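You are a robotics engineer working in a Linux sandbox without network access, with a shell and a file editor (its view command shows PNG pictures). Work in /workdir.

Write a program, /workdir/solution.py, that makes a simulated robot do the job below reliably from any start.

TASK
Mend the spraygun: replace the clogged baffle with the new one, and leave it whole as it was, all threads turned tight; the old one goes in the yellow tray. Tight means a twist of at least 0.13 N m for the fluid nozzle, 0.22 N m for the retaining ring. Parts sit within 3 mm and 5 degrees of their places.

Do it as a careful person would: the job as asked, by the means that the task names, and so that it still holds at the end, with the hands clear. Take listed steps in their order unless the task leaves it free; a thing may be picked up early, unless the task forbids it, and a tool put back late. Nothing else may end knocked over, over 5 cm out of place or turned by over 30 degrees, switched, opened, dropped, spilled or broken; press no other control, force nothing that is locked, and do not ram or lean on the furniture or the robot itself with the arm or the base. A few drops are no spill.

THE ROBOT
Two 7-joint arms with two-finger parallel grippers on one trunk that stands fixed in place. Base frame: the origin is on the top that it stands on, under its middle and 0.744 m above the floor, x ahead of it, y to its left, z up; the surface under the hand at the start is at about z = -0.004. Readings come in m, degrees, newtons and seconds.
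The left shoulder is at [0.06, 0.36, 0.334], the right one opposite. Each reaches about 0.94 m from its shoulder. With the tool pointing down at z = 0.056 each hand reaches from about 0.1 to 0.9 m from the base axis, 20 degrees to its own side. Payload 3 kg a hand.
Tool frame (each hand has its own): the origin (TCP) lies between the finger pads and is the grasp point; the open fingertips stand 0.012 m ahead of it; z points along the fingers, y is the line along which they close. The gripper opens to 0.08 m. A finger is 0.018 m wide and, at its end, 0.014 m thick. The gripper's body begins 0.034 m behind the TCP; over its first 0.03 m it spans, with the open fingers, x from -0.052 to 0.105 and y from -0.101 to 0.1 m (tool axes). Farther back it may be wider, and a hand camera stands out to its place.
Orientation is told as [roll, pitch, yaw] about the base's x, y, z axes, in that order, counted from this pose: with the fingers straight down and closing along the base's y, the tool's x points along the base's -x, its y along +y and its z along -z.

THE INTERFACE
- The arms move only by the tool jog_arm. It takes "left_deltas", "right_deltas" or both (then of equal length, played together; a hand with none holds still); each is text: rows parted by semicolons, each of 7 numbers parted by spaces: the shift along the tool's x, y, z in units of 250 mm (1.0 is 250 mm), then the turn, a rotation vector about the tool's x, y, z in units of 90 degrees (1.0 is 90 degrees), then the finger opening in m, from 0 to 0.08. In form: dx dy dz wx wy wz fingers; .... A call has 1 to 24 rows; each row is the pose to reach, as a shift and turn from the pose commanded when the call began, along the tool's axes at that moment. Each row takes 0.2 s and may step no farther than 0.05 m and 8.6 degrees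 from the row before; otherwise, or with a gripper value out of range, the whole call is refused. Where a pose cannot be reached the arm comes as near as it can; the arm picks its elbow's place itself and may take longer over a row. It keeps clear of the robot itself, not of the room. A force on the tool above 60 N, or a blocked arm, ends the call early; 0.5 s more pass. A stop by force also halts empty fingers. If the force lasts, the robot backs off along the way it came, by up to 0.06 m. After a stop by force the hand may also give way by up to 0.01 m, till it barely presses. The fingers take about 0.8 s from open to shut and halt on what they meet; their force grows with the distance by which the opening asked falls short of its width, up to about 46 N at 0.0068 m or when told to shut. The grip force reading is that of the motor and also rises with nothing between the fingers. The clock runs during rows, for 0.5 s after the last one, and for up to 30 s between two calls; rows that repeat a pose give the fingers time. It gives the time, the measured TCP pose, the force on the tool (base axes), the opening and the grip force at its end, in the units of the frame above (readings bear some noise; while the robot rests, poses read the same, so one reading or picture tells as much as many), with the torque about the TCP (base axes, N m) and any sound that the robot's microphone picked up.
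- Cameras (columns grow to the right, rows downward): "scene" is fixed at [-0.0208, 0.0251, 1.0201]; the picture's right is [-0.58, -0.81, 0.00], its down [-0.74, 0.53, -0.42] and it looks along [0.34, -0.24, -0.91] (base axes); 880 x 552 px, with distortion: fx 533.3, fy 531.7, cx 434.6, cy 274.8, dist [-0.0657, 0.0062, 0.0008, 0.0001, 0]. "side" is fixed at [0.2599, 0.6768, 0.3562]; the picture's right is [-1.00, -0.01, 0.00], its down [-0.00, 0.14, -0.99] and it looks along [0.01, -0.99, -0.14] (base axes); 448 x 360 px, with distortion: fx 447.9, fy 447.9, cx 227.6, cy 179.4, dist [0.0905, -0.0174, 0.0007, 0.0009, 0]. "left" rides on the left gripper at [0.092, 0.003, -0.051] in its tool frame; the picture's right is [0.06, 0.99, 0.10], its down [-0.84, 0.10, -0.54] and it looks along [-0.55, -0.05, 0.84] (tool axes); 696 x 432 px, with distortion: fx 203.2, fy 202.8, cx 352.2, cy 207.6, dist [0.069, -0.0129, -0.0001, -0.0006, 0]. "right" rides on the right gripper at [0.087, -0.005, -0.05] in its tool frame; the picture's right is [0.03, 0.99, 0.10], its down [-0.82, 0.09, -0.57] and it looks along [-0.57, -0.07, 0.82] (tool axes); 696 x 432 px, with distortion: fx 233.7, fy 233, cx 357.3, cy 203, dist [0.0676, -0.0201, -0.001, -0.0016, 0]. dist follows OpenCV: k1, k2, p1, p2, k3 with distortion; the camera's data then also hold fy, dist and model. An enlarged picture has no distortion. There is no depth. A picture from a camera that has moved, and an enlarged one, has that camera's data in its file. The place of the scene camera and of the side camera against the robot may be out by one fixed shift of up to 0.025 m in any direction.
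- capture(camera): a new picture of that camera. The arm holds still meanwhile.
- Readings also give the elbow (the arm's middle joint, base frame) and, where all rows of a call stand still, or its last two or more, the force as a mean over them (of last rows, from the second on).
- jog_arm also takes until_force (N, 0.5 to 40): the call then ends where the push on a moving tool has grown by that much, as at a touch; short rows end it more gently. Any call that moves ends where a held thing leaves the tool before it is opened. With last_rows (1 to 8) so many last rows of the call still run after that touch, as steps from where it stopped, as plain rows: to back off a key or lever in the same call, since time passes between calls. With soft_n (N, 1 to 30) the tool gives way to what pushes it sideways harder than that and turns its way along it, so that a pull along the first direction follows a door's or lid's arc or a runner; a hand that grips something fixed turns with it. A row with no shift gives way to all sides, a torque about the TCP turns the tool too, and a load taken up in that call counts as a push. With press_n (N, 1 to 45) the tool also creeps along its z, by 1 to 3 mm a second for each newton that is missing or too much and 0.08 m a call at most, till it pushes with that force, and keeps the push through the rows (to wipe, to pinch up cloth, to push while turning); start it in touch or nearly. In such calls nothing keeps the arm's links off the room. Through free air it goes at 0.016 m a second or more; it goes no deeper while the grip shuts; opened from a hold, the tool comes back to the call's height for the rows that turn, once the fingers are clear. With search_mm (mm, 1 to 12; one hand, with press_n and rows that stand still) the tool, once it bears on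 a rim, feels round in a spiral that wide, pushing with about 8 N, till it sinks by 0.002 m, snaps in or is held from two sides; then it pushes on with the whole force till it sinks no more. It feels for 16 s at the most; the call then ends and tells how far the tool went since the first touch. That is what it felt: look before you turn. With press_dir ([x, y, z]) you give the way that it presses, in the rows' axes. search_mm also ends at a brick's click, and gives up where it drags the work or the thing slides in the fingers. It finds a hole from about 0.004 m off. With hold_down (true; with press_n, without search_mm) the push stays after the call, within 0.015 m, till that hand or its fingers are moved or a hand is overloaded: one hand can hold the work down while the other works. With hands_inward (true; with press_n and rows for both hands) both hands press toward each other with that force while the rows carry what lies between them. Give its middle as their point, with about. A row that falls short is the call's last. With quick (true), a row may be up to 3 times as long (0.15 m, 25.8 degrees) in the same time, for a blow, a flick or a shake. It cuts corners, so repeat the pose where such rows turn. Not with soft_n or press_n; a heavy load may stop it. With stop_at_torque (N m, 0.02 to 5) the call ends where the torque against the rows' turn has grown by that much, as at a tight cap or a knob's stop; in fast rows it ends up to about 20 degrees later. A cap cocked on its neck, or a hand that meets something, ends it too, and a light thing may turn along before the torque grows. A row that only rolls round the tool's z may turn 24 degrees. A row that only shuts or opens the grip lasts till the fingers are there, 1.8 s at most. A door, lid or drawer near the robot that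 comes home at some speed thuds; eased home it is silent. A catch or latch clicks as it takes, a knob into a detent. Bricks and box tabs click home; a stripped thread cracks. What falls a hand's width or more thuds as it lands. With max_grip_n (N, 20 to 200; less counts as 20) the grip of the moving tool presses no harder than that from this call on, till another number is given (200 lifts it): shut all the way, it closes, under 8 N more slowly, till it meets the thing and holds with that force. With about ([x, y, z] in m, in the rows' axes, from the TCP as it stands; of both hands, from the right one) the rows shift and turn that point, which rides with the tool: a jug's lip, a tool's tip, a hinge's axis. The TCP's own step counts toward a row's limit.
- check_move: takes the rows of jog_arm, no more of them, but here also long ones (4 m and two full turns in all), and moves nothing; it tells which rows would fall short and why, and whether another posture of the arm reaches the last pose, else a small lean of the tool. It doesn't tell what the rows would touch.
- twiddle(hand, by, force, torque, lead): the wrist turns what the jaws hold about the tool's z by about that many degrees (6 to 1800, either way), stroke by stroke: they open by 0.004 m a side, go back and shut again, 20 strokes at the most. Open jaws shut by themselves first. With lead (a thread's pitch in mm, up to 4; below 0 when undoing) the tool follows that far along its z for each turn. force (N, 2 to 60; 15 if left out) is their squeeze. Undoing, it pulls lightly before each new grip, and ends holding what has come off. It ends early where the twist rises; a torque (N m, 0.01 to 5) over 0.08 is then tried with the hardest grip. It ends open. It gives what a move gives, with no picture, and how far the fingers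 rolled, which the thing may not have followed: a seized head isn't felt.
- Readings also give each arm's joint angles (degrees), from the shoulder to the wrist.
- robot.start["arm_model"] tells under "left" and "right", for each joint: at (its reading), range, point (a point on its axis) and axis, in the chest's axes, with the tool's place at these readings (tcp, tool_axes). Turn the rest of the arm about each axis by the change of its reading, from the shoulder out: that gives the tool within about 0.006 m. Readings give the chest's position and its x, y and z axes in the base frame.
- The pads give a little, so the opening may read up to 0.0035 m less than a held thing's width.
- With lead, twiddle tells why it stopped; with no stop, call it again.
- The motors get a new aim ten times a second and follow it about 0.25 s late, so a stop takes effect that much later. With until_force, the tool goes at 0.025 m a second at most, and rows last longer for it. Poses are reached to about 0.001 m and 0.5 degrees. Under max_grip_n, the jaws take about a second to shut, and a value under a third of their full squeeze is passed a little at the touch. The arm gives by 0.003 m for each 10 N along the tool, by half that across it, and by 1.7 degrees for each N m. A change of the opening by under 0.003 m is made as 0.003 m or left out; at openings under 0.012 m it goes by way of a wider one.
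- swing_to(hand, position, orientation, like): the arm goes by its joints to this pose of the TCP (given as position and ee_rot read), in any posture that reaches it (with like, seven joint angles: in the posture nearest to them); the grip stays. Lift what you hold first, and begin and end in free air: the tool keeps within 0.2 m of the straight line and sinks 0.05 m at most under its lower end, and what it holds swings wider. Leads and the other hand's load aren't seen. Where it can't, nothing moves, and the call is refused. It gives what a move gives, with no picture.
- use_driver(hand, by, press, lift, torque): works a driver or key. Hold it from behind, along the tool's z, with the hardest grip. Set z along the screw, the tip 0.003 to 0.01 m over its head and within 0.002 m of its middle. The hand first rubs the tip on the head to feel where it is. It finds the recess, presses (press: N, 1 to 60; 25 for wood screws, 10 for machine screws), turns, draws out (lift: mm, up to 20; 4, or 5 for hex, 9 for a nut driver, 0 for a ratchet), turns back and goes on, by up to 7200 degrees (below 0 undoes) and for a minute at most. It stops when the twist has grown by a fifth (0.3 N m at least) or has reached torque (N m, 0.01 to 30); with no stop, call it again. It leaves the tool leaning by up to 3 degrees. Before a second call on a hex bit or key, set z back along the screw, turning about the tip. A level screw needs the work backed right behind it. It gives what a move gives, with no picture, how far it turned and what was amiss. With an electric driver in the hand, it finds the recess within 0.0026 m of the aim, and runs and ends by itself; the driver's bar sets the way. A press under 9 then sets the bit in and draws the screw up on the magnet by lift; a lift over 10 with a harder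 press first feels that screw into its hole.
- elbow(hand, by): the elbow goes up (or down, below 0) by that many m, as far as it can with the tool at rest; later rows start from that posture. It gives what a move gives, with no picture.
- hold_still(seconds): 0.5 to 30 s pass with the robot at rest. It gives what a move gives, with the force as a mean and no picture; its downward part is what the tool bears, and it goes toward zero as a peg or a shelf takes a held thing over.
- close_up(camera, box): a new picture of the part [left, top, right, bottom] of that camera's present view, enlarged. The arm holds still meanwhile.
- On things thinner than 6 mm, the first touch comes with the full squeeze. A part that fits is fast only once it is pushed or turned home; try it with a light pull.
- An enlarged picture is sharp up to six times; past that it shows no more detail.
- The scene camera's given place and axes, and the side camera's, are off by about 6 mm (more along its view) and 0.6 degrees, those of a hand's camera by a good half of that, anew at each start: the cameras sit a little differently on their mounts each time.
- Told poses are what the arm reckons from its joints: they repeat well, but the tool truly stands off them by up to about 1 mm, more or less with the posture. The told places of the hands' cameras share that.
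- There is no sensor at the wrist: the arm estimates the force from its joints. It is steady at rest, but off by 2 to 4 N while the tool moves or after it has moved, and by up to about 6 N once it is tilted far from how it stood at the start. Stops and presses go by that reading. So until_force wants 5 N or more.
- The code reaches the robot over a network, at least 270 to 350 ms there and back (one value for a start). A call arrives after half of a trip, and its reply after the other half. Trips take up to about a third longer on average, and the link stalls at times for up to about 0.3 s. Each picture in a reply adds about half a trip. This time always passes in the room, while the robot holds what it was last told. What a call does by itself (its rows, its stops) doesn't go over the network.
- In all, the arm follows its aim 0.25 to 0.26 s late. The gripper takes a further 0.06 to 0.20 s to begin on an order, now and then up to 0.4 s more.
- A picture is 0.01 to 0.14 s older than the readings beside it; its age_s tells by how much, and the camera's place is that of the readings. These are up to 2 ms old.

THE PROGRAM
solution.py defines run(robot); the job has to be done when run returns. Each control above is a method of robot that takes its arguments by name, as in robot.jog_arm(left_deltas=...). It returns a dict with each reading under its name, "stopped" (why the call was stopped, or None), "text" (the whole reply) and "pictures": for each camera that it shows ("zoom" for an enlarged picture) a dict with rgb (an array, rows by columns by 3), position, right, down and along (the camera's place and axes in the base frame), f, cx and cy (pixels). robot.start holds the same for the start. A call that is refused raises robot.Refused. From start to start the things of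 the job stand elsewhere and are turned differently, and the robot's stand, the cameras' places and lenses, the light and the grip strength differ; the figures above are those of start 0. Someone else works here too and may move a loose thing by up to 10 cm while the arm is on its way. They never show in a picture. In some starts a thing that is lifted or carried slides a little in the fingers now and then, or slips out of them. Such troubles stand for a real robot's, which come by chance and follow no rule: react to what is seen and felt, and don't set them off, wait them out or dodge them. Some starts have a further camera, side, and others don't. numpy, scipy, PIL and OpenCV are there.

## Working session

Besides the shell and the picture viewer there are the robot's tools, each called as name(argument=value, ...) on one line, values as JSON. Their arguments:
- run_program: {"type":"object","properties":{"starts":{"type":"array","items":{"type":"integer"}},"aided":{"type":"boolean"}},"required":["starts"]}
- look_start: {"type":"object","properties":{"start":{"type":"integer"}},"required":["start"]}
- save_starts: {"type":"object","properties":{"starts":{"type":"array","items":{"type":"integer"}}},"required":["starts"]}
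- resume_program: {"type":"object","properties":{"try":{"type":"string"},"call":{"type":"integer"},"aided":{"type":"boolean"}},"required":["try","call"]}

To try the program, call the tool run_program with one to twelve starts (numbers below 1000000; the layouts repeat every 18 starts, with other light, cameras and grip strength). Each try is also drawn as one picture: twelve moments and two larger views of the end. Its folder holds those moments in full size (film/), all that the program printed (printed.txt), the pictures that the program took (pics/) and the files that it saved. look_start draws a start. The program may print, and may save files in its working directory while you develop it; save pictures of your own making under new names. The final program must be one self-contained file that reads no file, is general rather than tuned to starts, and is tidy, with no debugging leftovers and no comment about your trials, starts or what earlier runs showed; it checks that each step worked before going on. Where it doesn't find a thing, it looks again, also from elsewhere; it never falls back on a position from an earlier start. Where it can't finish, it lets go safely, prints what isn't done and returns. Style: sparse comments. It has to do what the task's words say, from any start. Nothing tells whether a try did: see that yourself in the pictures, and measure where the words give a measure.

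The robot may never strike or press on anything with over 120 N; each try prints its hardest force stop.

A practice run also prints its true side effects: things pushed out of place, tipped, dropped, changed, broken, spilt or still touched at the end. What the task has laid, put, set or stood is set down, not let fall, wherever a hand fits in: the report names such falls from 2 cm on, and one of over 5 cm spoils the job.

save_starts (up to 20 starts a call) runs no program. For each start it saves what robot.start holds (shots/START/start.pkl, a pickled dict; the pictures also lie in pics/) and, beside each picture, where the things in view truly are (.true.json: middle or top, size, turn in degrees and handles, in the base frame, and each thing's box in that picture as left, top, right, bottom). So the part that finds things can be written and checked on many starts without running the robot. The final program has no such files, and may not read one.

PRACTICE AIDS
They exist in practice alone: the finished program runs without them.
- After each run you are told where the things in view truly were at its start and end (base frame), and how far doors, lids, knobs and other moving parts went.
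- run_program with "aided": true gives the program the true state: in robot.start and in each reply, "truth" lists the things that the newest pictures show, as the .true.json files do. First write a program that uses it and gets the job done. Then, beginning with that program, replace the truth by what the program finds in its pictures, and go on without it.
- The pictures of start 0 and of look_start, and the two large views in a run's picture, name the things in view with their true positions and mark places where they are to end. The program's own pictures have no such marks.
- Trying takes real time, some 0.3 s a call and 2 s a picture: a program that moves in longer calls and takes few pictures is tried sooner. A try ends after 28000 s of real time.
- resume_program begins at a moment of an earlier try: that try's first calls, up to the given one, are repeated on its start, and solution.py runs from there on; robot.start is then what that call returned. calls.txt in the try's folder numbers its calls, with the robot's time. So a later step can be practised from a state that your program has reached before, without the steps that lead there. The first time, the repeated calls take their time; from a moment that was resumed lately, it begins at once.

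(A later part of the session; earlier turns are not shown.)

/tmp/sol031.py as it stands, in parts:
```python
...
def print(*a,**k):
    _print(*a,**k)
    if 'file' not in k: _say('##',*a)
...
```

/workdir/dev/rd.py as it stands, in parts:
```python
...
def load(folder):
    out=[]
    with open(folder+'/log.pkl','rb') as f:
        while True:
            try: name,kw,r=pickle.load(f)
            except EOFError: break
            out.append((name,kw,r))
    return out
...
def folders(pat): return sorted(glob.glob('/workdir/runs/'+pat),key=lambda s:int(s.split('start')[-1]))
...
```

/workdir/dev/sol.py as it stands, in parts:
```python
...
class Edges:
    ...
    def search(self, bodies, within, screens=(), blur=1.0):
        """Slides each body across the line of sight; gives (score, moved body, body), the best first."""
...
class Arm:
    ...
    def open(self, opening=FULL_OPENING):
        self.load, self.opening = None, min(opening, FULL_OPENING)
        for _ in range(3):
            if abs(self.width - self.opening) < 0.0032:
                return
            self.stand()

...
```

run_program(starts=[150,151,152,153,154,155,156,157,158,159,160,161], aided=true)

```text
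start 150: the program ran to its end; ended at 1126 s after 439 calls; force stops 0; side effects: none; picture: runs/039_start150/film.png
truly, at the start (base frame, m): baffle middle [0.217, -0.031, -0.003], turned 50.0 degrees; air cap middle [0.161, -0.031, 0.17], turned 130.0 degrees; retaining ring middle [0.161, -0.031, 0.147], turned 130.0 degrees; yellow tray top [0.156, 0.22, -0.004], turned -50.0 degrees
truly, at the end (base frame, m): baffle middle [0.161, -0.031, 0.148], turned -49.0 degrees; air cap middle [0.161, -0.031, 0.17], turned 130.0 degrees; retaining ring middle [0.161, -0.031, 0.147], turned 89.0 degrees; clogged baffle middle [0.157, 0.218, 0.001], turned 115.0 degrees; yellow tray top [0.157, 0.222, -0.004], turned -50.0 degrees
done: find the gun
done: find the new baffle
done: take the retaining ring off
done: take the air cap off
done: take the fluid nozzle out
done: put the clogged baffle in the tray
done: fit the new baffle
done: fit and tighten the fluid nozzle
done: fit the air cap
the fingers did not close on the retaining ring; trying again
done: fit and tighten the retaining ring
done: see that the clogged baffle is in the tray

start 151: the program ran to its end; ended at 1117 s after 375 calls; force stops 0; side effects: none; picture: runs/039_start151/film.png
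truly, at the start (base frame, m): baffle middle [0.164, -0.258, 0.002], turned -6.0 degrees; air cap middle [0.249, -0.012, 0.176], turned -86.0 degrees; retaining ring middle [0.249, -0.012, 0.153], turned -86.0 degrees; yellow tray top [0.054, -0.161, 0.0], turned -164.0 degrees; leaflet middle [0.536, -0.016, 0.13], turned -76.0 degrees
truly, at the end (base frame, m): baffle middle [0.249, -0.012, 0.153], turned 7.0 degrees; air cap middle [0.249, -0.012, 0.176], turned -85.0 degrees; retaining ring middle [0.249, -0.012, 0.153], turned 107.0 degrees; clogged baffle middle [0.054, -0.166, 0.006], turned 81.0 degrees; yellow tray top [0.054, -0.162, 0.0], turned -164.0 degrees
done: find the gun
done: find the new baffle
done: take the retaining ring off
done: take the air cap off
the fluid nozzle slipped out of the fingers; trying again
done: take the fluid nozzle out
done: put the clogged baffle in the tray
done: fit the new baffle
done: fit and tighten the fluid nozzle
done: fit the air cap
done: fit and tighten the retaining ring
done: see that the clogged baffle is in the tray

start 152: the program ran to its end; ended at 1051 s after 384 calls; force stops 0; side effects: none; picture: runs/039_start152/film.png
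truly, at the start (base frame, m): baffle middle [0.289, -0.394, -0.002], turned -169.0 degrees; air cap middle [0.291, -0.095, 0.17], turned -90.0 degrees; retaining ring middle [0.291, -0.095, 0.147], turned -90.0 degrees; yellow tray top [0.114, -0.161, -0.004], turned 5.0 degrees; leaflet middle [0.477, -0.216, 0.123], turned -84.0 degrees
truly, at the end (base frame, m): baffle middle [0.291, -0.094, 0.147], turned -8.0 degrees; air cap middle [0.29, -0.095, 0.17], turned -90.0 degrees; retaining ring middle [0.291, -0.095, 0.147], turned -134.0 degrees; clogged baffle middle [0.116, -0.164, 0.002], turned -104.0 degrees; yellow tray top [0.114, -0.161, -0.004], turned 5.0 degrees
done: find the gun
done: find the new baffle
the retaining ring slipped out of the fingers; trying again
done: take the retaining ring off
done: take the air cap off
done: take the fluid nozzle out
done: put the clogged baffle in the tray
done: fit the new baffle
done: fit and tighten the fluid nozzle
done: fit the air cap
done: fit and tighten the retaining ring
done: see that the clogged baffle is in the tray

start 153: the program ran to its end; ended at 1080 s after 363 calls; force stops 0; side effects: none; picture: runs/039_start153/film.png
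truly, at the start (base frame, m): baffle middle [0.133, -0.043, -0.005], turned -151.0 degrees; air cap middle [0.199, 0.091, 0.155], turned -91.0 degrees; retaining ring middle [0.199, 0.091, 0.134], turned -91.0 degrees; yellow tray top [0.077, -0.167, -0.006], turned 23.0 degrees; leaflet middle [0.393, -0.173, 0.117], turned -84.0 degrees; cleaner tin middle [0.541, 0.517, 0.055], turned -99.0 degrees
truly, at the end (base frame, m): baffle middle [0.2, 0.091, 0.135], turned 137.0 degrees; air cap middle [0.199, 0.091, 0.155], turned -92.0 degrees; retaining ring middle [0.199, 0.091, 0.134], turned -127.0 degrees; clogged baffle middle [0.076, -0.168, -0.001], turned -122.0 degrees; yellow tray top [0.077, -0.167, -0.006], turned 23.0 degrees
done: find the gun
done: find the new baffle
done: take the retaining ring off
done: take the air cap off
done: take the fluid nozzle out
done: put the clogged baffle in the tray
done: fit the new baffle
done: fit and tighten the fluid nozzle
done: fit the air cap
done: fit and tighten the retaining ring
done: see that the clogged baffle is in the tray

start 154: the program ran to its end; ended at 1439 s after 434 calls; force stops 0; side effects: none; picture: runs/039_start154/film.png
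truly, at the start (base frame, m): baffle middle [0.179, -0.077, -0.002], turned -51.0 degrees; air cap middle [0.078, -0.092, 0.16], turned 85.0 degrees; retaining ring middle [0.078, -0.092, 0.138], turned 85.0 degrees; yellow tray top [0.184, 0.132, -0.004], turned -58.0 degrees
truly, at the end (base frame, m): baffle middle [0.078, -0.092, 0.139], turned 125.0 degrees; air cap middle [0.078, -0.092, 0.16], turned 84.0 degrees; retaining ring middle [0.078, -0.092, 0.138], turned 54.0 degrees; clogged baffle middle [0.186, 0.128, 0.002], turned 71.0 degrees; yellow tray top [0.184, 0.132, -0.004], turned -58.0 degrees
done: find the gun
done: find the new baffle
done: take the retaining ring off
done: take the air cap off
done: take the fluid nozzle out
done: put the clogged baffle in the tray
done: fit the new baffle
done: fit and tighten the fluid nozzle
done: fit the air cap
done: fit and tighten the retaining ring
done: see that the clogged baffle is in the tray

start 155: the program ran to its end; ended at 1039 s after 372 calls; force stops 0; side effects: none; picture: runs/039_start155/film.png
truly, at the start (base frame, m): baffle middle [0.406, 0.048, -0.003], turned -52.0 degrees; air cap middle [0.378, -0.164, 0.172], turned 92.0 degrees; retaining ring middle [0.378, -0.164, 0.149], turned 92.0 degrees; yellow tray top [0.481, 0.145, -0.004], turned 170.0 degrees
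truly, at the end (base frame, m): baffle middle [0.378, -0.164, 0.149], turned 146.0 degrees; air cap middle [0.378, -0.164, 0.172], turned 92.0 degrees; fluid nozzle middle [0.378, -0.164, 0.161], turned 74.0 degrees; retaining ring middle [0.378, -0.164, 0.149], turned 138.0 degrees; clogged baffle middle [0.481, 0.15, 0.001], turned 136.0 degrees; yellow tray top [0.481, 0.145, -0.004], turned 170.0 degrees
done: find the gun
done: find the new baffle
done: take the retaining ring off
done: take the air cap off
done: take the fluid nozzle out
done: put the clogged baffle in the tray
done: fit the new baffle
done: fit and tighten the fluid nozzle
done: fit the air cap
done: fit and tighten the retaining ring
done: see that the clogged baffle is in the tray

start 156: the program ran to its end; ended at 1098 s after 369 calls; force stops 0; side effects: none; picture: runs/039_start156/film.png
truly, at the start (base frame, m): baffle middle [0.31, -0.06, 0.003], turned -169.0 degrees; air cap middle [0.136, -0.025, 0.169], turned -50.0 degrees; retaining ring middle [0.136, -0.025, 0.147], turned -50.0 degrees; yellow tray top [0.038, -0.165, 0.001], turned -99.0 degrees; leaflet middle [0.412, 0.073, 0.137], turned -53.0 degrees
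truly, at the end (base frame, m): baffle middle [0.136, -0.025, 0.147], turned -176.0 degrees; air cap middle [0.136, -0.025, 0.169], turned -52.0 degrees; retaining ring middle [0.136, -0.025, 0.147], turned -173.0 degrees; clogged baffle middle [0.035, -0.172, 0.007], turned 70.0 degrees; yellow tray top [0.038, -0.166, 0.001], turned -99.0 degrees
done: find the gun
done: find the new baffle
done: take the retaining ring off
done: take the air cap off
done: take the fluid nozzle out
done: put the clogged baffle in the tray
done: fit the new baffle
done: fit and tighten the fluid nozzle
done: fit the air cap
done: fit and tighten the retaining ring
done: see that the clogged baffle is in the tray

start 157: the program ran to its end; ended at 681 s after 261 calls; force stops 0; side effects: none; picture: runs/039_start157/film.png
truly, at the start (base frame, m): baffle middle [0.157, -0.221, 0.004], turned -143.0 degrees; air cap middle [0.117, -0.02, 0.179], turned -50.0 degrees; retaining ring middle [0.117, -0.02, 0.156], turned -50.0 degrees; yellow tray top [0.347, -0.317, 0.002], turned -42.0 degrees; leaflet middle [0.382, 0.1, 0.137], turned -44.0 degrees; yellow tray middle [0.347, -0.317, 0.01], turned -42.0 degrees
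truly, at the end (base frame, m): baffle middle [0.117, -0.021, 0.156], turned -22.0 degrees; air cap middle [0.313, -0.08, 0.015], turned -35.0 degrees; fluid nozzle middle [0.18, 0.009, 0.01], turned -67.0 degrees; retaining ring middle [0.346, -0.161, 0.011], turned 130.0 degrees; clogged baffle middle [0.347, -0.319, 0.008], turned -122.0 degrees; yellow tray top [0.347, -0.317, 0.002], turned -42.0 degrees
done: find the gun
done: find the new baffle
done: take the retaining ring off
done: take the air cap off
done: take the fluid nozzle out
done: put the clogged baffle in the tray
done: fit the new baffle
the fluid nozzle slipped out of the fingers; trying again
the fingers did not close on the fluid nozzle; trying again
no good grip was found on the fluid nozzle; trying again
no good grip was found on the fluid nozzle; trying again
no good grip was found on the fluid nozzle; trying again
no good grip was found on the fluid nozzle; trying again
no good grip was found on the fluid nozzle; trying again
no good grip was found on the fluid nozzle; trying again
no good grip was found on the fluid nozzle; trying again
stopped: the fluid nozzle could not be brought to its place
not done: fit and tighten the fluid nozzle; fit the air cap; fit and tighten the retaining ring; see that the clogged baffle is in the tray

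start 158: the program ran to its end; ended at 1076 s after 368 calls; force stops 0; side effects: none; picture: runs/039_start158/film.png
truly, at the start (base frame, m): baffle middle [0.148, -0.007, -0.001], turned 147.0 degrees; air cap middle [0.256, 0.022, 0.177], turned -89.0 degrees; retaining ring middle [0.256, 0.022, 0.154], turned -89.0 degrees; yellow tray top [0.241, -0.318, -0.003], turned -81.0 degrees; leaflet middle [0.529, -0.019, 0.126], turned -103.0 degrees
truly, at the end (base frame, m): baffle middle [0.257, 0.022, 0.154], turned 94.0 degrees; air cap middle [0.256, 0.022, 0.177], turned -89.0 degrees; fluid nozzle middle [0.256, 0.022, 0.167], turned -169.0 degrees; retaining ring middle [0.256, 0.022, 0.154], turned -86.0 degrees; clogged baffle middle [0.237, -0.315, 0.003], turned 20.0 degrees; yellow tray top [0.241, -0.318, -0.003], turned -81.0 degrees
done: find the gun
done: find the new baffle
done: take the retaining ring off
done: take the air cap off
done: take the fluid nozzle out
done: put the clogged baffle in the tray
done: fit the new baffle
done: fit and tighten the fluid nozzle
done: fit the air cap
done: fit and tighten the retaining ring
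done: see that the clogged baffle is in the tray

start 159: the program ran to its end; ended at 1068 s after 375 calls; force stops 0; side effects: none; picture: runs/039_start159/film.png
truly, at the start (base frame, m): baffle middle [0.024, -0.121, 0.001], turned -161.0 degrees; air cap middle [0.167, 0.014, 0.174], turned -85.0 degrees; retaining ring middle [0.167, 0.014, 0.151], turned -85.0 degrees; yellow tray top [0.221, -0.288, -0.001], turned -59.0 degrees; leaflet middle [0.448, -0.145, 0.118], turned -76.0 degrees
truly, at the end (base frame, m): air cap middle [0.167, 0.014, 0.174], turned -85.0 degrees; retaining ring middle [0.167, 0.014, 0.151], turned -25.0 degrees; clogged baffle middle [0.219, -0.285, 0.004], turned -85.0 degrees; yellow tray top [0.221, -0.288, -0.001], turned -59.0 degrees
done: find the gun
done: find the new baffle
done: take the retaining ring off
done: take the air cap off
done: take the fluid nozzle out
done: put the clogged baffle in the tray
done: fit the new baffle
done: fit and tighten the fluid nozzle
done: fit the air cap
done: fit and tighten the retaining ring
done: see that the clogged baffle is in the tray

start 160: the program ran to its end; ended at 1243 s after 496 calls; force stops 0; side effects: none; picture: runs/039_start160/film.png
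truly, at the start (base frame, m): baffle middle [0.178, -0.064, 0.0], turned -133.0 degrees; air cap middle [0.283, -0.008, 0.166], turned -93.0 degrees; fluid nozzle middle [0.283, -0.008, 0.157], turned -171.0 degrees; retaining ring middle [0.283, -0.008, 0.144], turned -93.0 degrees; yellow tray top [0.22, -0.302, -0.001], turned -125.0 degrees; leaflet middle [0.505, -0.289, 0.117], turned -90.0 degrees
truly, at the end (base frame, m): baffle middle [0.283, -0.008, 0.144], turned 72.0 degrees; air cap middle [0.283, -0.008, 0.166], turned -93.0 degrees; fluid nozzle middle [0.283, -0.008, 0.156], turned 163.0 degrees; retaining ring middle [0.283, -0.008, 0.144], turned 173.0 degrees; clogged baffle middle [0.221, -0.298, 0.004], turned -48.0 degrees; yellow tray top [0.22, -0.302, -0.001], turned -125.0 degrees
done: find the gun
done: find the new baffle
done: take the retaining ring off
done: take the air cap off
done: take the fluid nozzle out
done: put the clogged baffle in the tray
done: fit the new baffle
the fluid nozzle slipped out of the fingers; trying again
no good grip was found on the fluid nozzle; trying again
the fluid nozzle slipped out of the fingers; trying again
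no good grip was found on the fluid nozzle; trying again
done: fit and tighten the fluid nozzle
done: fit the air cap
done: fit and tighten the retaining ring
done: see that the clogged baffle is in the tray

start 161: the program ran to its end; ended at 1032 s after 378 calls; force stops 0; side effects: none; picture: runs/039_start161/film.png
truly, at the start (base frame, m): baffle middle [0.174, -0.092, -0.001], turned 37.0 degrees; air cap middle [0.245, -0.012, 0.161], turned -87.0 degrees; retaining ring middle [0.245, -0.012, 0.14], turned -87.0 degrees; yellow tray top [0.305, -0.28, -0.003], turned -103.0 degrees; leaflet middle [0.544, -0.104, 0.118], turned -99.0 degrees
truly, at the end (base frame, m): baffle middle [0.246, -0.011, 0.14], turned -60.0 degrees; air cap middle [0.246, -0.011, 0.161], turned -87.0 degrees; retaining ring middle [0.245, -0.012, 0.14], turned -104.0 degrees; clogged baffle middle [0.295, -0.248, 0.002], turned -85.0 degrees; yellow tray top [0.305, -0.28, -0.003], turned -103.0 degrees
done: find the gun
done: find the new baffle
done: take the retaining ring off
done: take the air cap off
done: take the fluid nozzle out
done: put the clogged baffle in the tray
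done: fit the new baffle
done: fit and tighten the fluid nozzle
done: fit the air cap
done: fit and tighten the retaining ring
done: see that the clogged baffle is in the tray
```

```bash
cd /workdir/dev && cat > firm.py <<'E'
import sys; sys.path.insert(0,'/workdir/dev')
from rd import *
for f in folders(sys.argv[1]):
    L=[(n,kw,r) for n,kw,r in load(f) if n!='note']
    for i,(n,kw,r) in enumerate(L):
        if n=='jog_arm' and kw.get('max_grip_n')==200 and L[i-1][1].get('max_grip_n')!=200:
            s='left' if 'left_deltas' in kw else 'right'
            name='retaining ring' if r[s+'_grip_width']>.028 else 'fluid nozzle'
            def ty(r):
                t=[t for t in r.get('truth') or [] if t['name']==name]
                return t[0]['yaw'] if t else None
            idle=np.mean([L[j][2][s+'_moment'][2] for j in range(i-5,i)])
            M=[];Y=[];j=i+1
            while L[j][0]=='jog_arm' and L[j][2][s+'_grip_force']>10:
                M.append(L[j][2][s+'_moment'][2]-idle); Y.append(ty(L[j][2])); j+=1
            later=[]
            for k in range(j,len(L)):
                if isinstance(L[k][2],dict):
                    y=ty(L[k][2])
                    if y is not None and (not later or later[-1][1]!=y): later.append((k,y))
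            snd=[L[k][2]['text'].split('sound')[1][:40] for k in range(i-30,j) if isinstance(L[k][2],dict) and 'sound' in L[k][2]['text']]
            print(f[-3:],name[-4:],i,'g%.0f'%r[s+'_grip_force'],'pre',ty(L[i-7][2]),ty(L[i-1][2]),ty(r),'n',len(M),'M',' '.join('%d'%(100*m) for m in M),'| Y',Y[0],Y[-1],'later',later[:5],snd)
E
python3 firm.py '039_*'
```

```text
150 zzle 311 g42 pre 60.0 60.0 60.0 n 23 M 27 36 31 12 14 31 26 42 32 44 35 17 32 35 27 27 18 10 20 23 34 31 51 | Y 59.0 53.0 later [(335, 52.0)] []
150 ring 427 g42 pre 90.0 90.0 90.0 n 2 M 72 78 | Y 89.0 89.0 later [(430, 89.0)] []
151 zzle 280 g50 pre -109.0 -109.0 -109.0 n 4 M 29 34 40 41 | Y -110.0 -113.0 later [(285, -113.0)] []
151 ring 361 g50 pre 111.0 111.0 111.0 n 3 M 20 48 85 | Y 109.0 107.0 later [(365, 107.0)] []
152 zzle 267 g33 pre -121.0 -121.0 -121.0 n 23 M 1 0 -5 -2 8 -11 0 1 9 10 20 12 18 13 15 21 27 23 10 10 8 4 10 | Y -123.0 -131.0 later [(291, -131.0)] []
152 ring 364 g33 pre -134.0 -134.0 -134.0 n 10 M 45 39 33 33 32 23 19 14 41 62 | Y -134.0 -134.0 later [(375, -134.0)] []
153 zzle 254 g52 pre -172.0 -172.0 -172.0 n 23 M 25 5 17 11 16 12 17 10 18 24 28 31 31 24 25 13 43 12 22 21 25 27 17 | Y -172.0 178.0 later [(278, 178.0)] []
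153 ring 351 g52 pre -126.0 -126.0 -126.0 n 2 M 66 99 | Y -127.0 -127.0 later [(354, -127.0)] []
154 zzle 316 g61 pre 0.0 0.0 0.0 n 23 M -1 15 16 17 25 25 29 28 19 11 16 14 18 17 23 21 26 20 37 36 5 -2 11 | Y 0.0 -5.0 later [(340, -5.0)] []
154 ring 417 g61 pre 54.0 54.0 54.0 n 7 M 38 30 15 12 34 60 89 | Y 54.0 54.0 later [(425, 54.0)] []
155 zzle 274 g66 pre 92.0 92.0 92.0 n 12 M 21 14 29 29 27 32 32 30 38 28 39 51 | Y 90.0 75.0 later [(287, 74.0)] []
155 ring 360 g66 pre 140.0 140.0 140.0 n 2 M 13 95 | Y 138.0 138.0 later [(363, 138.0)] []
156 zzle 269 g42 pre -175.0 -175.0 -175.0 n 8 M 34 31 34 34 40 33 36 43 | Y -176.0 175.0 later [(278, 174.0), (344, 175.0)] []
156 ring 356 g42 pre -171.0 -171.0 -171.0 n 2 M 26 100 | Y -173.0 -173.0 later [(359, -173.0)] []
158 zzle 255 g31 pre -155.0 -155.0 -155.0 n 23 M 8 13 29 22 18 28 25 22 22 24 24 40 32 27 31 16 30 29 36 22 33 35 23 | Y -157.0 -169.0 later [(279, -169.0)] []
158 ring 356 g31 pre -86.0 -86.0 -86.0 n 2 M 71 99 | Y -87.0 -87.0 later [(359, -86.0)] []
159 zzle 259 g39 pre 170.0 170.0 170.0 n 23 M -4 2 6 5 -3 3 -3 -11 -13 -15 -9 -11 -6 0 6 2 2 2 -4 -2 -1 -3 4 | Y 170.0 167.0 later [(283, 167.0)] []
159 ring 356 g39 pre -25.0 -25.0 -25.0 n 9 M 36 25 21 20 16 4 11 40 75 | Y -26.0 -26.0 later [(366, -25.0)] []
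160 zzle 363 g42 pre 167.0 167.0 167.0 n 23 M 3 15 15 20 17 15 11 19 11 13 9 15 15 27 15 8 21 3 9 20 15 0 5 | Y 167.0 163.0 later [(387, 163.0)] []
160 ring 474 g42 pre 174.0 174.0 174.0 n 8 M 9 -4 -8 -5 16 39 54 66 | Y 174.0 173.0 later [(483, 173.0)] []
161 zzle 251 g49 pre -94.0 -94.0 -94.0 n 23 M 2 3 13 14 15 19 16 8 8 5 4 6 -5 -1 11 1 4 9 13 13 7 10 17 | Y -94.0 -99.0 later [(275, -99.0), (328, -98.0)] []
161 ring 361 g49 pre -104.0 -104.0 -104.0 n 2 M 61 50 | Y -104.0 -104.0 later [(364, -104.0)] []
```

```bash
cd /workdir && grep -n "" runs/039_start157/debug.txt | sed -n '/fit the new baffle/,$p' | cut -c1-210 | head -70
```

```text
92:[211] ## done: fit the new baffle
93:[218] sight_loose nozzle sup 0.58 o [ 99.2 170.7   5.3] d [-0.2 -0.6  0.1] lean 0.1 yaw 36.4 s 1.125 rng 0.15 n 75 t 1.0
94:[222] reach_for fluid nozzle right 8 0.0 [ 99.2 170.8  30.5  60.    0. ] [ 93.7  20.7  -7.5 130.8   5.7  28.9  21.7] t 1.1
95:[223] sight_loose nozzle sup 0.59 o [ 99.1 170.5   5.3] d [-0.4 -0.8  0.1] lean 0.1 yaw 7.1 s 1.125 rng 0.15 n 75 t 1.0
96:[227] shut right w 18.3 30.8 [ 99.1 170.4  30.6]
97:[229] sight_in_hand nozzle sup 0.50 o [-1.4 -0.1 26.4] d [-1.3 -0.1  1.1] lean 0.2 yaw 79.0 s 1.125 rng 0.11 n 21 t 0.4
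98:[229] look_in_hand => o [-0.2 -0.1 25.4] lean 0.4
99:[231] ## the fluid nozzle slipped out of the fingers; trying again
100:[234] sight_on_gun nozzle sup 0.42 o [121.7 -15.9 138. ] d [  5.4   4.3 -16.3] lean 20.0 yaw 125.6 s 1.125 rng 0.23 n 12 t 0.5
101:[237] reach_for fluid nozzle right 86 0.0 [115.6 -21.2 163.3 220.6   0. ] [ 117.1  -33.7  -39.8  161.6  -27.6   49.4 -119.5]
102:[238] sight_on_gun nozzle sup 0.51 o [112.1 -14.7 137.3] d [ -4.2   5.5 -17. ] lean 20.1 yaw 126.5 s 1.125 rng 0.15 n 12 t 0.4
103:[243] shut right w 27.0 32.1 [116.7 -21.  163.2]
104:[243] ## the fingers did not close on the fluid nozzle; trying again
105:[246] sight_on_gun nozzle sup 0.52 o [118.  -20.6 136.7] d [  1.7  -0.4 -17.6] lean 4.0 yaw 129.7 s 1.125 rng 0.15 n 12 t 0.4
106:[246] ## no good grip was found on the fluid nozzle; trying again
107:[248] sight_on_gun nozzle sup 0.52 o [111.1 -21.1 135.3] d [ -5.3  -0.9 -19. ] lean 19.8 yaw 130.4 s 1.125 rng 0.15 n 12 t 0.5
108:[248] ## no good grip was found on the fluid nozzle; trying again
109:[250] sight_on_gun nozzle sup 0.43 o [111.2 -21.3 137. ] d [ -5.1  -1.1 -17.3] lean 20.8 yaw 128.5 s 1.125 rng 0.15 n 12 t 0.4
110:[250] ## no good grip was found on the fluid nozzle; trying again
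111:[252] sight_on_gun nozzle sup 0.51 o [118.  -20.7 136.6] d [  1.7  -0.5 -17.6] lean 4.0 yaw 129.8 s 1.125 rng 0.15 n 12 t 0.4
112:[252] ## no good grip was found on the fluid nozzle; trying again
113:[254] sight_on_gun nozzle sup 0.54 o [117.6 -19.2 135.9] d [  1.3   1.  -18.3] lean 6.2 yaw 130.1 s 1.125 rng 0.15 n 12 t 0.4
114:[254] ## no good grip was found on the fluid nozzle; trying again
115:[255] sight_on_gun nozzle sup 0.46 o [117.3 -20.2 135.9] d [  1.   -0.  -18.4] lean 2.7 yaw 129.7 s 1.125 rng 0.15 n 12 t 0.4
116:[255] ## no good grip was found on the fluid nozzle; trying again
117:[256] sight_on_gun nozzle sup 0.44 o [112.2 -14.9 137.4] d [ -4.1   5.3 -16.9] lean 20.7 yaw 124.2 s 1.125 rng 0.15 n 12 t 0.4
118:[256] ## no good grip was found on the fluid nozzle; trying again
119:[257] sight_on_gun nozzle sup 0.50 o [111.9 -15.4 137.4] d [ -4.4   4.8 -16.9] lean 19.9 yaw 129.0 s 1.125 rng 0.15 n 12 t 0.4
120:[257] ## stopped: the fluid nozzle could not be brought to its place
121:[257] ## not done: fit and tighten the fluid nozzle; fit the air cap; fit and tighten the retaining ring; see that the clogged baffle is in the tray
122:[261] cpu 92.689557057
```

View /workdir/runs/039_start157/film.png

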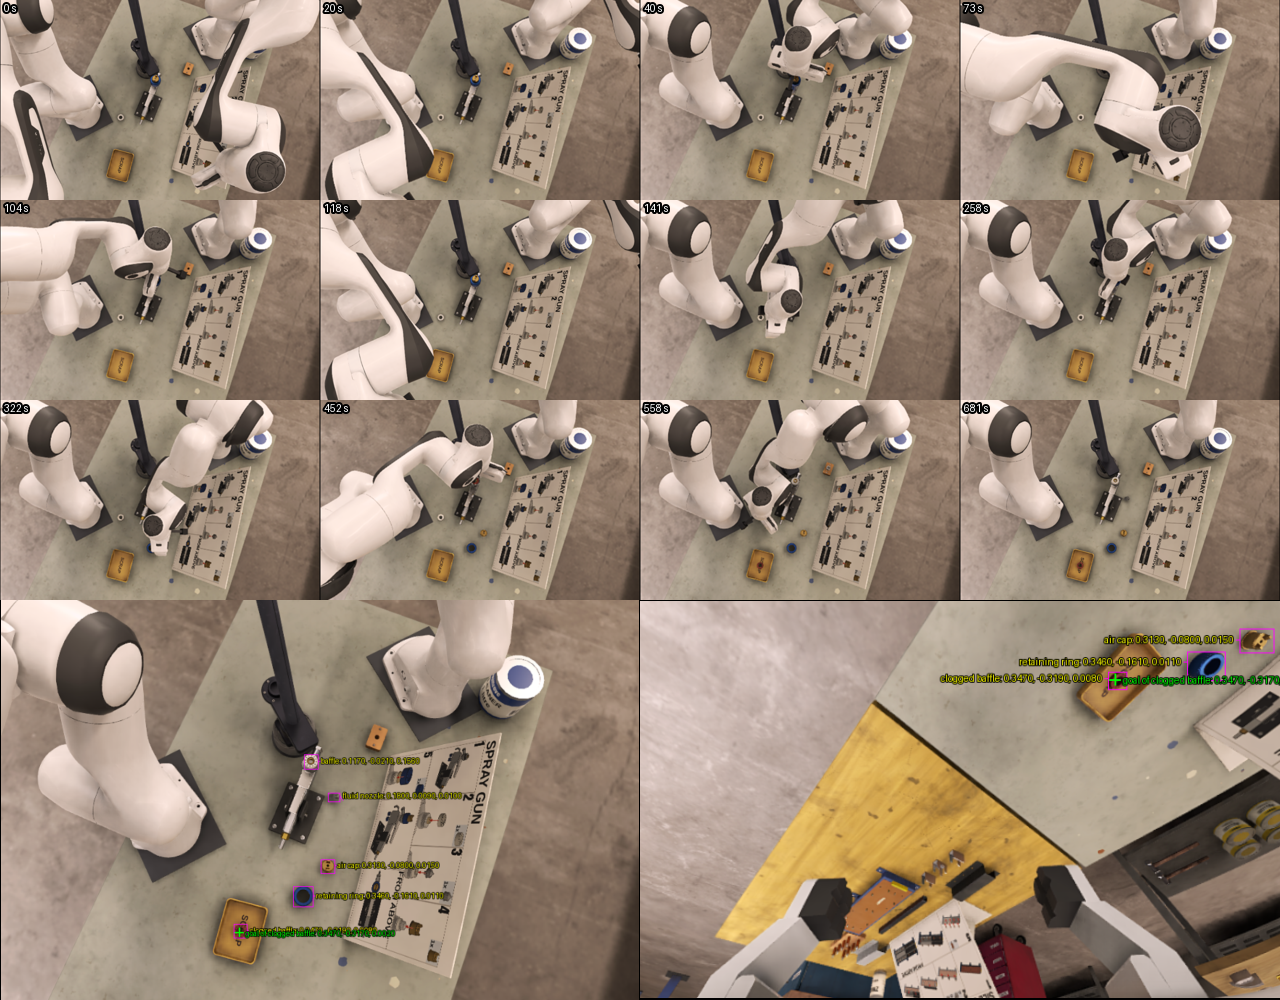

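```bash
cd /workdir && cat dev/src/c_fitting.py && cd runs/039_start157/fit && python3 /workdir/dev/mont.py /tmp/a.png 4 300 0234* 0238* 0246* 0254*
```

```text
# ---------------------------------------------------------------- fitting shapes to pictures

def direction_code(x, y):
    """Four numbers for a line's normal; the product of two codes is 1 for parallel lines, 0 on average."""
    double = (x + 1j * y) ** 2 / np.maximum(x * x + y * y, 1e-18)
    return (np.stack([double.real, double.imag, (double ** 2).real, (double ** 2).imag], -1) / 2 ** 0.5).astype("f4")


class Edges:
    """A view's edges, thinned, with strengths from 0 to 1."""

    def __init__(self, view, contrast=0.02):
        self.view = view
        image = cv2.GaussianBlur(np.log(view.rgb.astype(np.float32) + 25), (0, 0), 0.8)
        gx, gy = (cv2.Scharr(image, cv2.CV_32F, *order, scale=1 / 32) for order in ((1, 0), (0, 1)))
        normal = np.sqrt(((gx + 1j * gy) ** 2).mean(-1))
        size = np.abs(normal)
        ridge = (size / (cv2.dilate(size, np.ones((3, 3))) + 1e-9)) ** 3
        strength = ridge * size ** 2 / (size ** 2 + contrast ** 2)
        self.field = direction_code(normal.real, normal.imag) * strength[..., None]

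    def outline(self, points, tangents):
        uv = self.view.project(points)
        along = unit(self.view.project(points + tangents * 0.1 * MM) - uv)
        return uv, along[..., ::-1] * [1, -1]

    def across(self, uv, normals, offsets):
        """How well an edge is borne out at each offset along its normal."""
        places = np.clip(uv[:, None] + normals[:, None] * offsets[:, None], -9, 9999).astype(np.float32)
        codes = cv2.remap(self.field, places, None, cv2.INTER_LINEAR)
        return np.maximum((codes * direction_code(*normals.T)[:, None]).sum(-1), 0)

    def of_body(self, body, screens=()):
        points, tangents = body.edges(self.view, screens)
        return self.outline(body.world(points), tangents @ body.axes.T)

    def support(self, body, screens=()):
        """The share of a body's edges that the picture bears out; those of every direction have to show."""
        uv, normals = self.of_body(body, screens)
        if len(uv) <= 20:
            return 0.0
        borne = self.across(uv, normals, np.linspace(-1, 1, 5)).max(1)
        shares = np.column_stack([normals @ heading(angle)[:2] for angle in range(0, 180, 30)]) ** 4
        return min(borne.mean(), 1.4 * (borne @ shares / (shares.sum(0) + 1e-6)).min())

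    def search(self, bodies, within, screens=(), blur=1.0):
        """Slides each body across the line of sight; gives (score, moved body, body), the best first."""
        field = cv2.GaussianBlur(self.field, (0, 0), blur) * (1 + 2 * blur ** 2) ** 0.5
        found = []
        for body in bodies:
            uv, normals = self.of_body(body, screens)
            if len(uv) < 20:
                continue
            low = np.floor(uv.min(0)).astype(int)
            cells = np.rint(uv - low).astype(int)
            stamp = np.zeros((*(cells.max(0)[::-1] + 1), 4), np.float32)
            np.add.at(stamp, (cells[:, 1], cells[:, 0]), direction_code(*normals.T) / (len(uv) + 20))
            pixel = self.view.range_to(body.middle) / self.view.focal[0]
            n = int(within / pixel) + 1
            padded = cv2.copyMakeBorder(field, n, n, n, n, cv2.BORDER_CONSTANT)
            window = padded[low[1]:low[1] + stamp.shape[0] + 2 * n, low[0]:low[0] + stamp.shape[1] + 2 * n]
            _, score, _, place = cv2.minMaxLoc(cv2.matchTemplate(window, stamp, cv2.TM_CCORR))
            found.append((score, body.moved(self.view.axes[:, :2] @ (np.array(place) - n) * pixel), body))
        return sorted(found, key=lambda item: -item[0])


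def refine(scene, spreads, blurs=(3, 2, 2, 1.4, 1.4, 1, 1, 0.8, 0.8), screens=(), start=None):
    """Adjusts the numbers x, known to within their spreads, till the bodies lie on the pictures' edges.

    scene(x) lists (edges, view, body).
    """
    spreads = np.maximum(spreads, 1e-9)
    x = np.zeros(len(spreads)) if start is None else start / spreads
    for blur in blurs:
        offsets = np.linspace(-2.5 * blur, 2.5 * blur, 2 * int(4 * blur) + 3)
        nudged = [scene((x + 0.01 * step) * spreads) for step in np.eye(len(x))]
        terms = []
        for i, (edges, view, body) in enumerate(scene(x * spreads)):
            edges.view = view
            points, tangents = body.edges(view, screens)
            if len(points):
                uv, normals = edges.outline(body.world(points), tangents @ body.axes.T)
                moves = np.array([other[i][1].project(other[i][2].world(points)) - uv for other in nudged])
                terms.append((edges, uv, normals, (moves * normals).sum(-1).T / 0.01))
        step = np.zeros(len(x))
        for _ in range(4):
            matrix, pull = np.eye(len(x)), -x - step
            for edges, uv, normals, slopes in terms:
                votes = edges.across(uv + normals * (slopes @ step)[:, None], normals, offsets) ** 2
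                votes *= np.exp(-0.5 * (offsets / blur) ** 2) * (offsets[1] - offsets[0])
                total = votes.sum(1)
                weights = total / (total + 0.3) / (2 * blur) ** 2
                matrix += slopes.T @ (slopes * weights[:, None])
                pull += slopes.T @ (weights * (votes @ offsets) / (total + 1e-9))
            step += np.linalg.solve(matrix, pull)
        x = x + step
    for edges, view, _ in scene(x * spreads):
        edges.view = view
    return x * spreads


Sighting = namedtuple("Sighting", "support body edges")


def surest(sightings):
    return max(sightings, key=lambda sighting: sighting.support)


def polish(view, rough, colour, normal, give, twists, screens=()):
    """Fits a body that may slide within a plane, leave it by about give, turn by about the twists, and spin."""
    pixel = max(rough.reach / 120, 0.2 * MM, view.range_to(rough.middle) / 1800)
    near, frame = view.facing(rough.middle, 1.25 * rough.reach, pixel), np.linalg.svd([normal])[2]
    edges = Edges(near, contrast=0.01)

    def adjusted(x):
        return rough.moved(x[:3] @ frame, x[3:6] + x[6] * rough.axes[:, 2])

    body = adjusted(refine(lambda x: [(edges, near, adjusted(x))], [give, 0.004, 0.004, *twists, 10], screens=screens))
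    skin = body.world(body.shape.skin[body.shape.seen(body.shape.skin, body.local(view.origin))])
    shade = np.clip(np.median(near.rgb / near.grey), 0.6, 1)
    coloured = colour.mask(near.tones(skin[None]) / [1, 1, shade]).mean()
    return Sighting(edges.support(body, screens) * min(1.0, 0.3 + 2.5 * coloured), body, edges)


def spot(view, guesses, colour, within, normal, give, twists, screens=()):
    """The best fit of any of the guesses, within some distance of them. The first guess is the likeliest."""
    middle, reach = guesses[0].middle, guesses[0].reach
    apart = max(np.linalg.norm(guess.middle - middle) for guess in guesses)
    pixel = max(reach / 55, 0.35 * MM, view.range_to(middle) / 1800)
    coarse = Edges(view.facing(middle, 1.3 * reach + within + apart, pixel))
    sightings = [Sighting(0.0, guesses[0], coarse)]
    alike = [guess for guess in guesses if guess.axes[:, 2] @ guesses[0].axes[:, 2] > 0.999]
    for _, body, guess in coarse.search(guesses, within, screens)[:4] + coarse.search(alike, 0.002, screens)[:1]:
        ray = unit(body.middle - view.origin)
        body = body.moved(ray * ((guess.middle - body.middle) @ normal) / (ray @ normal))
        sightings.append(polish(view, body, colour, normal, give, twists, screens))
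    return surest(sightings)
```

```bash
cd /workdir && python3 - <<'E'
import pickle,glob,numpy as np
for f in sorted(glob.glob('runs/038_*/curve.pkl')):
    o=pickle.load(open(f,'rb'))
    D=o.get('fluid nozzle')
    if not D: continue
    S=np.array(D['shut']); O=np.array(D['open'])
    y=np.degrees(np.unwrap(np.radians(S[:,3])))
    print(f[5:17],'g%.0f'%S[0,4],'start',y[0],'min',y.min(),[(r[0],[int(x[2]) for x in r[2:]]) for r in D['tw']])
E
grep -h "sight_on_gun" runs/03[579]_*/debug.txt | python3 -c "
import sys,re,collections,numpy as np
D=collections.defaultdict(list)
for l in sys.stdin:
    m=re.search(r'sight_on_gun (\w+) sup (\S+) o \[.*?\] d \[(.*?)\] lean (\S+)',l); D[m[1]].append([float(m[2]),*map(float,m[3].split()),float(m[4])])
for k,v in D.items():
    v=np.array(v); print(k,len(v),'sup',np.percentile(v[:,0],[0,5,50,100]),'dz',np.sort(v[:,3])[:16],np.sort(v[:,3])[-4:])
"
```

```text
038_start115 g60 start -50.0 min -146.0 [(0.2, [-136, 164, 103]), (0.2, [-35, -71, -73]), (0.3, [-79, -79, -80]), (0.45, [-80, -81, -82])]
038_start127 g37 start -51.0 min -74.0 [(0.2, [-60, -61, -63]), (0.2, [-60, -64, -64]), (0.3, [-64, -70, -70]), (0.45, [-72, -73, -75])]
038_start128 g34 start 168.0 min 76.0 [(0.2, [87, 27, -34]), (0.2, [-72, -76, -76]), (0.3, [-75, -78, -80]), (0.45, [-80, -82, -84])]
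038_start130 g58 start -76.0 min -165.0 [(0.2, [-160, 140, 80]), (0.2, [-44, -44, -47]), (0.3, [-41, -44, -47]), (0.45, [-49, -50, -52])]
038_start134 g33 start 31.0 min -59.00000000000001 [(0.2, [-49, -79, -82]), (0.2, [-78, -85, -86]), (0.3, [-81, -80, -77]), (0.45, [-90, -93, -96])]
038_start137 g39 start 32.0 min -59.99999999999999 [(0.2, [-50, -110, -170]), (0.2, [103, 102, 101]), (0.3, [100, 100, 99]), (0.45, [98, 98, 97])]
038_start144 g54 start 149.0 min 57.00000000000001 [(0.2, [65, 5, -55]), (0.2, [-72, -81, -84]), (0.3, [-83, -83, -84]), (0.45, [-88, -91, -94])]
038_start149 g47 start 140.0 min 46.0 [(0.2, [56, -4, -64]), (0.2, [-74, -76, -76]), (0.3, [-80, -82, -86]), (0.45, [-80, -82, -84])]
ring 178 sup [0.57 0.59 0.63 0.68] dz [-2.6 -1.6 -1.4 -1.3 -1.3 -1.2 -1.2 -1.1 -1.1 -1.1 -1.  -0.9 -0.9 -0.9
 -0.9 -0.9] [5.4 5.4 5.5 5.7]
cap 186 sup [0.62 0.64 0.69 0.74] dz [-1.4 -1.2 -1.2 -1.1 -1.1 -1.1 -1.1 -1.  -1.  -0.9 -0.9 -0.9 -0.9 -0.9
 -0.9 -0.9] [0.9 1.  1.1 1.2]
nozzle 186 sup [0.36 0.42 0.5  0.61] dz [-19.  -18.4 -18.3 -17.6 -17.6 -17.3 -17.  -16.9 -16.9 -16.3  -1.4  -0.7
  -0.6  -0.6  -0.5  -0.5] [3.7 3.7 4.  4. ]
baffle 107 sup [0.63 0.66 0.72 0.79] dz [-1.7 -1.6 -1.6 -1.4 -1.4 -1.3 -1.3 -1.2 -1.2 -1.2 -1.2 -1.1 -1.1 -1.1
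 -1.1 -1.1] [0.4 0.5 0.9 1.6]
```

View /tmp/a.png

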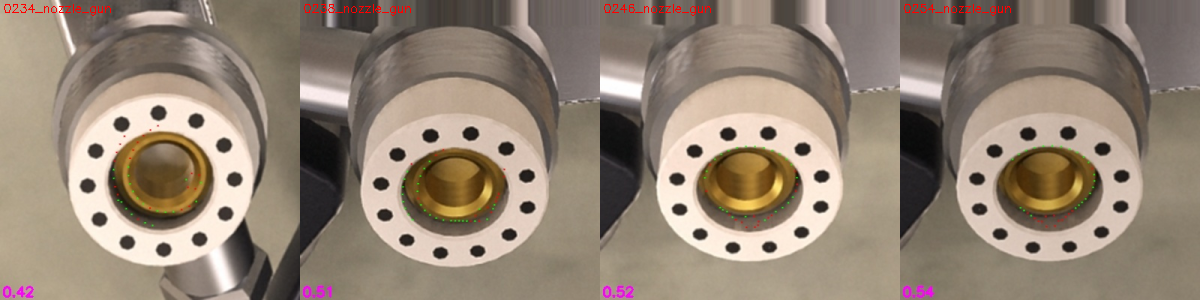

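```bash
cd /workdir && cat dev/replay.py && cat dev/src/e_bench.py | head -130
```

```text
"""Replays a logged run with its own solution.py and dumps the inputs of the vision calls to data/RUN.pkl"""
import sys,types,copy,io; sys.path.insert(0,'/workdir/dev')
from rd import *
SH=['NECK_SHAPE','BAFFLE_SHAPE','NOZZLE_SHAPE','CAP_SHAPE','RING_SHAPE','BLOCK_SHAPE']
class Done(BaseException): pass
class Replay:
    class Refused(Exception): pass
    def __init__(s,folder): s.f=open(folder+'/log.pkl','rb'); s.start=dec(pickle.load(s.f)[2]); s.n=0; s.truth={}
    def __getattr__(s,name):
        def call(**kw):
            while True:
                try: n,k,r=pickle.load(s.f)
                except EOFError: raise Done
                if n!='note': break
            s.n+=1
            if n!=name: print('diverged at',s.n,n,name); raise Done
            if n=='jog_arm':
                at=s.f.tell()
                try: n2,k2,r2=pickle.load(s.f)
                except EOFError: k2={}
                if any(isinstance(v,str) and v=='0 0 0 0 0 0 0' for v in k2.values()): s.n+=1; r=dict(r2,stopped='the held thing left the tool')
                else: s.f.seek(at)
            if s.n>int(sys.argv[3]) if len(sys.argv)>3 else 0: raise Done
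            if isinstance(r,str): raise s.Refused(r)
            s.truth.update({t['name']:t for t in r.get('truth') or []})
            return dec(r)
        return call
def dump(folder):
    m=types.ModuleType('sol'); sys.modules['sol']=m
    exec(open(folder+'/solution.py').read().split('import pickle as _pickle')[0],m.__dict__); m.print=lambda *a:None
    R=Replay(folder); out=open('/workdir/data/'+folder.split('/')[-1]+'.pkl','wb'); ids={id(getattr(m,k)):k for k in SH}
    class P(pickle.Pickler):
        def persistent_id(s,o):
            if isinstance(o,np.ndarray) and o.dtype==np.uint8 and o.ndim==3: return cv2.imencode('.png',o)[1].tobytes()
            return ids.get(id(o))
    J=m.Job(R); ids[id(J.bench.head.shape)]='head'; m.Job=lambda r:J
    spot=m.spot
    def sp(*a):
        r=spot(*a); fr=sys._getframe(1); part=fr.f_locals.get('part')
        P(out).dump(dict(kind='spot',n=R.n,who=fr.f_code.co_name,part=part and part.name,args=a,support=r.support,body=r.body,prior=part and (part.body or part.hold),truth=dict(R.truth))); return r
    m.spot=sp
    sv=m.Eyes.survey
    def survey(s,*a):
        v=sv(s,*a)
        if s.bench.ring.body or s.bench.cap.body: P(out).dump(dict(kind='survey',n=R.n,views=v,bench=s.bench,truth=dict(R.truth)))
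        return v
    m.Eyes.survey=survey
    try: m.run(R)
    except Done: pass
def records(pat,kind='spot'):
    import sol; head=sol.Bench().head.shape
    class U(pickle.Unpickler):
        def persistent_load(s,k): return cv2.imdecode(np.frombuffer(k,np.uint8),1) if isinstance(k,bytes) else head if k=='head' else getattr(sol,k)
    for p in sorted(glob.glob('/workdir/data/'+pat+'.pkl')):
        f=open(p,'rb')
        while True:
            try: r=U(f).load()
            except EOFError: break
            if r['kind']==kind: yield dict(r,run=p.split('/')[-1][:-4].replace('start',''))
if __name__=='__main__':
    for n in eval(sys.argv[1]): dump('/workdir/runs/%s_start%d'%(sys.argv[2],n))
# ---------------------------------------------------------------- the bench

CELL = 0.002
NECK_HEIGHT, BLOCK_HEIGHT, PLATE_HEIGHT = 0.137, 0.014, 0.005
GUN_BOXES = [((back * MM, -half * MM, low * MM), (front * MM, half * MM, high * MM)) for back, front, half, low, high in (
    (17, 129, 42, 0, 5), (54, 93, 19, 0, 74), (65, 80, 26, 0, 26), (-28, 43, 12, 20, 108), (-53, 0, 9, 45, 122),
    (0, 96, 10, 20, 104), (0, 128, 10, 20, 66), (0, 161, 8, 25, 48))]
TRAY_SIZE, TRAY_FLOOR = np.array([0.126, 0.096, 0.024]), 0.004
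EASEL_RUN, EASEL_RISE, EASEL_DEPTH = 0.362, 0.627, 0.46


def plan_grid(centre, half_x, half_y, z):
    xs, ys = (middle + np.arange(-half, half, CELL) for middle, half in zip(centre, (half_x, half_y)))
    return grid(xs, ys, [z]).reshape(len(xs), len(ys), 3)


def work_area(z):
    return plan_grid((0.3, 0), 0.46, 0.66, z)


def smoothed(plan, sigma):
    return cv2.GaussianBlur(plan.astype(np.float32), (0, 0), sigma / CELL)


def peaks(plan, points, apart, least):
    """(height, point) of a map's peaks, the highest first."""
    tops = (plan == ndimage.maximum_filter(plan, 2 * round(apart / CELL) + 1)) & (plan > least)
    return sorted(zip(plan[tops], points[tops]), key=lambda peak: -peak[0])


class Bench:
    """What stands on the table, as far as it has been seen."""

    def __init__(self):
        self.table, self.scale = 0.0, 1.05
        self.gun = self.tray = None
        self.easel, self.tins = [], []
        self.ring = Part("retaining ring", RING_SHAPE, BLUE, 38.5, tip=11, seat=-7, leans=(0, 90, 180),
                         thread=Thread(1.25, 4.5, 0.22))
        self.cap = Part("air cap", CAP_SHAPE, BRASS, 24.4, tip=5.5, seat=10.3, period=180,
                        leans=(0, 95, 135, 180))
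        self.nozzle = Part("fluid nozzle", NOZZLE_SHAPE, STEEL, 16.8, tip=11.8, foot=8.7, seat=1.6, period=30,
                           leans=(95, 133, 53), thread=Thread(1.0, 2.7, 0.13))
        self.old, self.new = (Part(name, BAFFLE_SHAPE, colour, 24.7, tip=2.2, period=30, leans=(0, 90), grip=25)
                              for name, colour in (("clogged baffle", RED), ("new baffle", WHITE)))
        self.parts = [self.ring, self.cap, self.nozzle, self.old, self.new]
        self.head = Part("gun's head", Shape.stack((CAP_SHAPE, self.cap.seat), (RING_SHAPE, self.ring.seat)), BLUE,
                         period=180)
        self.block = Part("nozzle rest", BLOCK_SHAPE, WOOD, period=180)

    def seat(self, part, gun=None):
        gun = gun or self.gun
        return Body(part.shape, gun.on_axis(part.seat), self.head.body.axes, self.scale)

    def cap_turn(self, body):
        return wrap(body.yaw - self.head.body.yaw, 180)

    def on_gun(self, body):
        return level_gap(body.middle, self.gun.origin) < 0.02 and abs(body.middle[2] - self.gun.origin[2]) < 0.07

    def fitted(self):
        return [part for part in self.parts if part.body and self.on_gun(part.body)]

    def stacked(self, part):
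        """A part, and those that stand on it or under it."""
        return [other for other in self.parts if other.body and level_gap(other.body.middle, part.body.middle) < 0.014
                and self.on_gun(other.body) == self.on_gun(part.body)]

    def in_tray(self, point, margin=0.0):
        return self.tray is not None and np.all(np.abs((point - self.tray.centre) @ self.tray.axes)[:2]
                                                < TRAY_SIZE[:2] / 2 - margin)

    def gun_solids(self):
        foot = self.gun.origin - UP * NECK_HEIGHT * self.scale
        return [Solid.between(*box, foot, self.gun.axes, self.scale) for box in GUN_BOXES] + [
            Solid.post(self.gun.on_axis(-30), 0.016 * self.scale, 0.028 * self.scale)]

    def block_solids(self):
        top = self.block.body
        return [Solid.between((-0.027, -0.018, -BLOCK_HEIGHT), (0.027, 0.018, -0.001), top.origin, top.axes,
                              self.scale)] if top else []

    def posts(self, parts):
        return [Solid.post(part.body.on_axis(part.shape.low), (part.shape.radius - 1) * self.scale * MM,
                           (part.shape.high - part.shape.low - 2) * self.scale * MM, part.body.axes)
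                for part in parts if part.body]

    def solids(self, skip=()):
        """What a hand must keep clear of, but for the robot itself."""
        return ((self.gun_solids() if self.gun else []) + self.block_solids() + self.easel + self.tins
                + [self.tray] * bool(self.tray) + self.posts(part for part in self.parts if part not in skip))

    def crampedness(self, point):
        """Grows as tall things, or the table's edge behind the robot, come nearer to a point."""
        apart = [solid.distance(point + UP * 0.08) for solid in self.gun_solids() + self.easel + MAST + KEPT_CLEAR]
        return np.log(np.exp(-np.array(apart + [point[0] + 0.05]) / 0.04).sum())

    def floor(self, point):
        """The point on the table, or on the low thing there, under a point."""
        tops = [self.table + TRAY_FLOOR * self.in_tray(point)]
        tops += [solid.centre[2] + solid.half[2] for solid in self.gun_solids()[:1] + self.block_solids() + FOOTPLATES
                 if solid.distance(np.array([*point[:2], solid.centre[2]])) < 0]
        return np.array([*point[:2], max(tops)])

    def lies(self, part, point):
        """The ways in which a part can rest at about a point."""
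        if part is self.block:
            return part.resting(np.array([*point[:2], self.table + BLOCK_HEIGHT * self.scale]), self.scale)
        bodies = part.resting(self.floor(point), self.scale)
        for rest in (self.block, self.new, self.old):
            if part is self.nozzle and rest.body and level_gap(rest.body.origin, point) < 0.03:
                bodies[:0] = part.spun(Body(part.shape, rest.body.on_axis(rest.shape.high - part.foot), scale=self.scale))
        return [body for body in bodies if not self.on_gun(body)]

    def head_places(self, views):
        """Where blue and brass lie together in the most views."""
        points = work_area(self.table + (NECK_HEIGHT + 0.017) * self.scale)
        plans = []
        for view in views:
            tones = view.tones(points)
            plans.append(np.sqrt(smoothed(BLUE.mask(tones), 0.014) * smoothed(BRASS.mask(tones), 0.014)))
        spread = [ndimage.maximum_filter(np.minimum(plan, 0.2), round(0.09 / CELL)) for plan in plans]
        found = [(height, point, i) for i, plan in enumerate(plans)
                 for height, point in peaks((plan == ndimage.maximum_filter(plan, 21)) * (plan > 0.08)
                                            * (plan + sum(spread) - spread[i]), points, 0.02, 0.08)]
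        return sorted(found, key=lambda item: -item[0])

    def likely_places(self, part, views):
        """Patches of a part's colour and size that stand out on most sides."""
        radius = part.shape.radius * self.scale * MM
```

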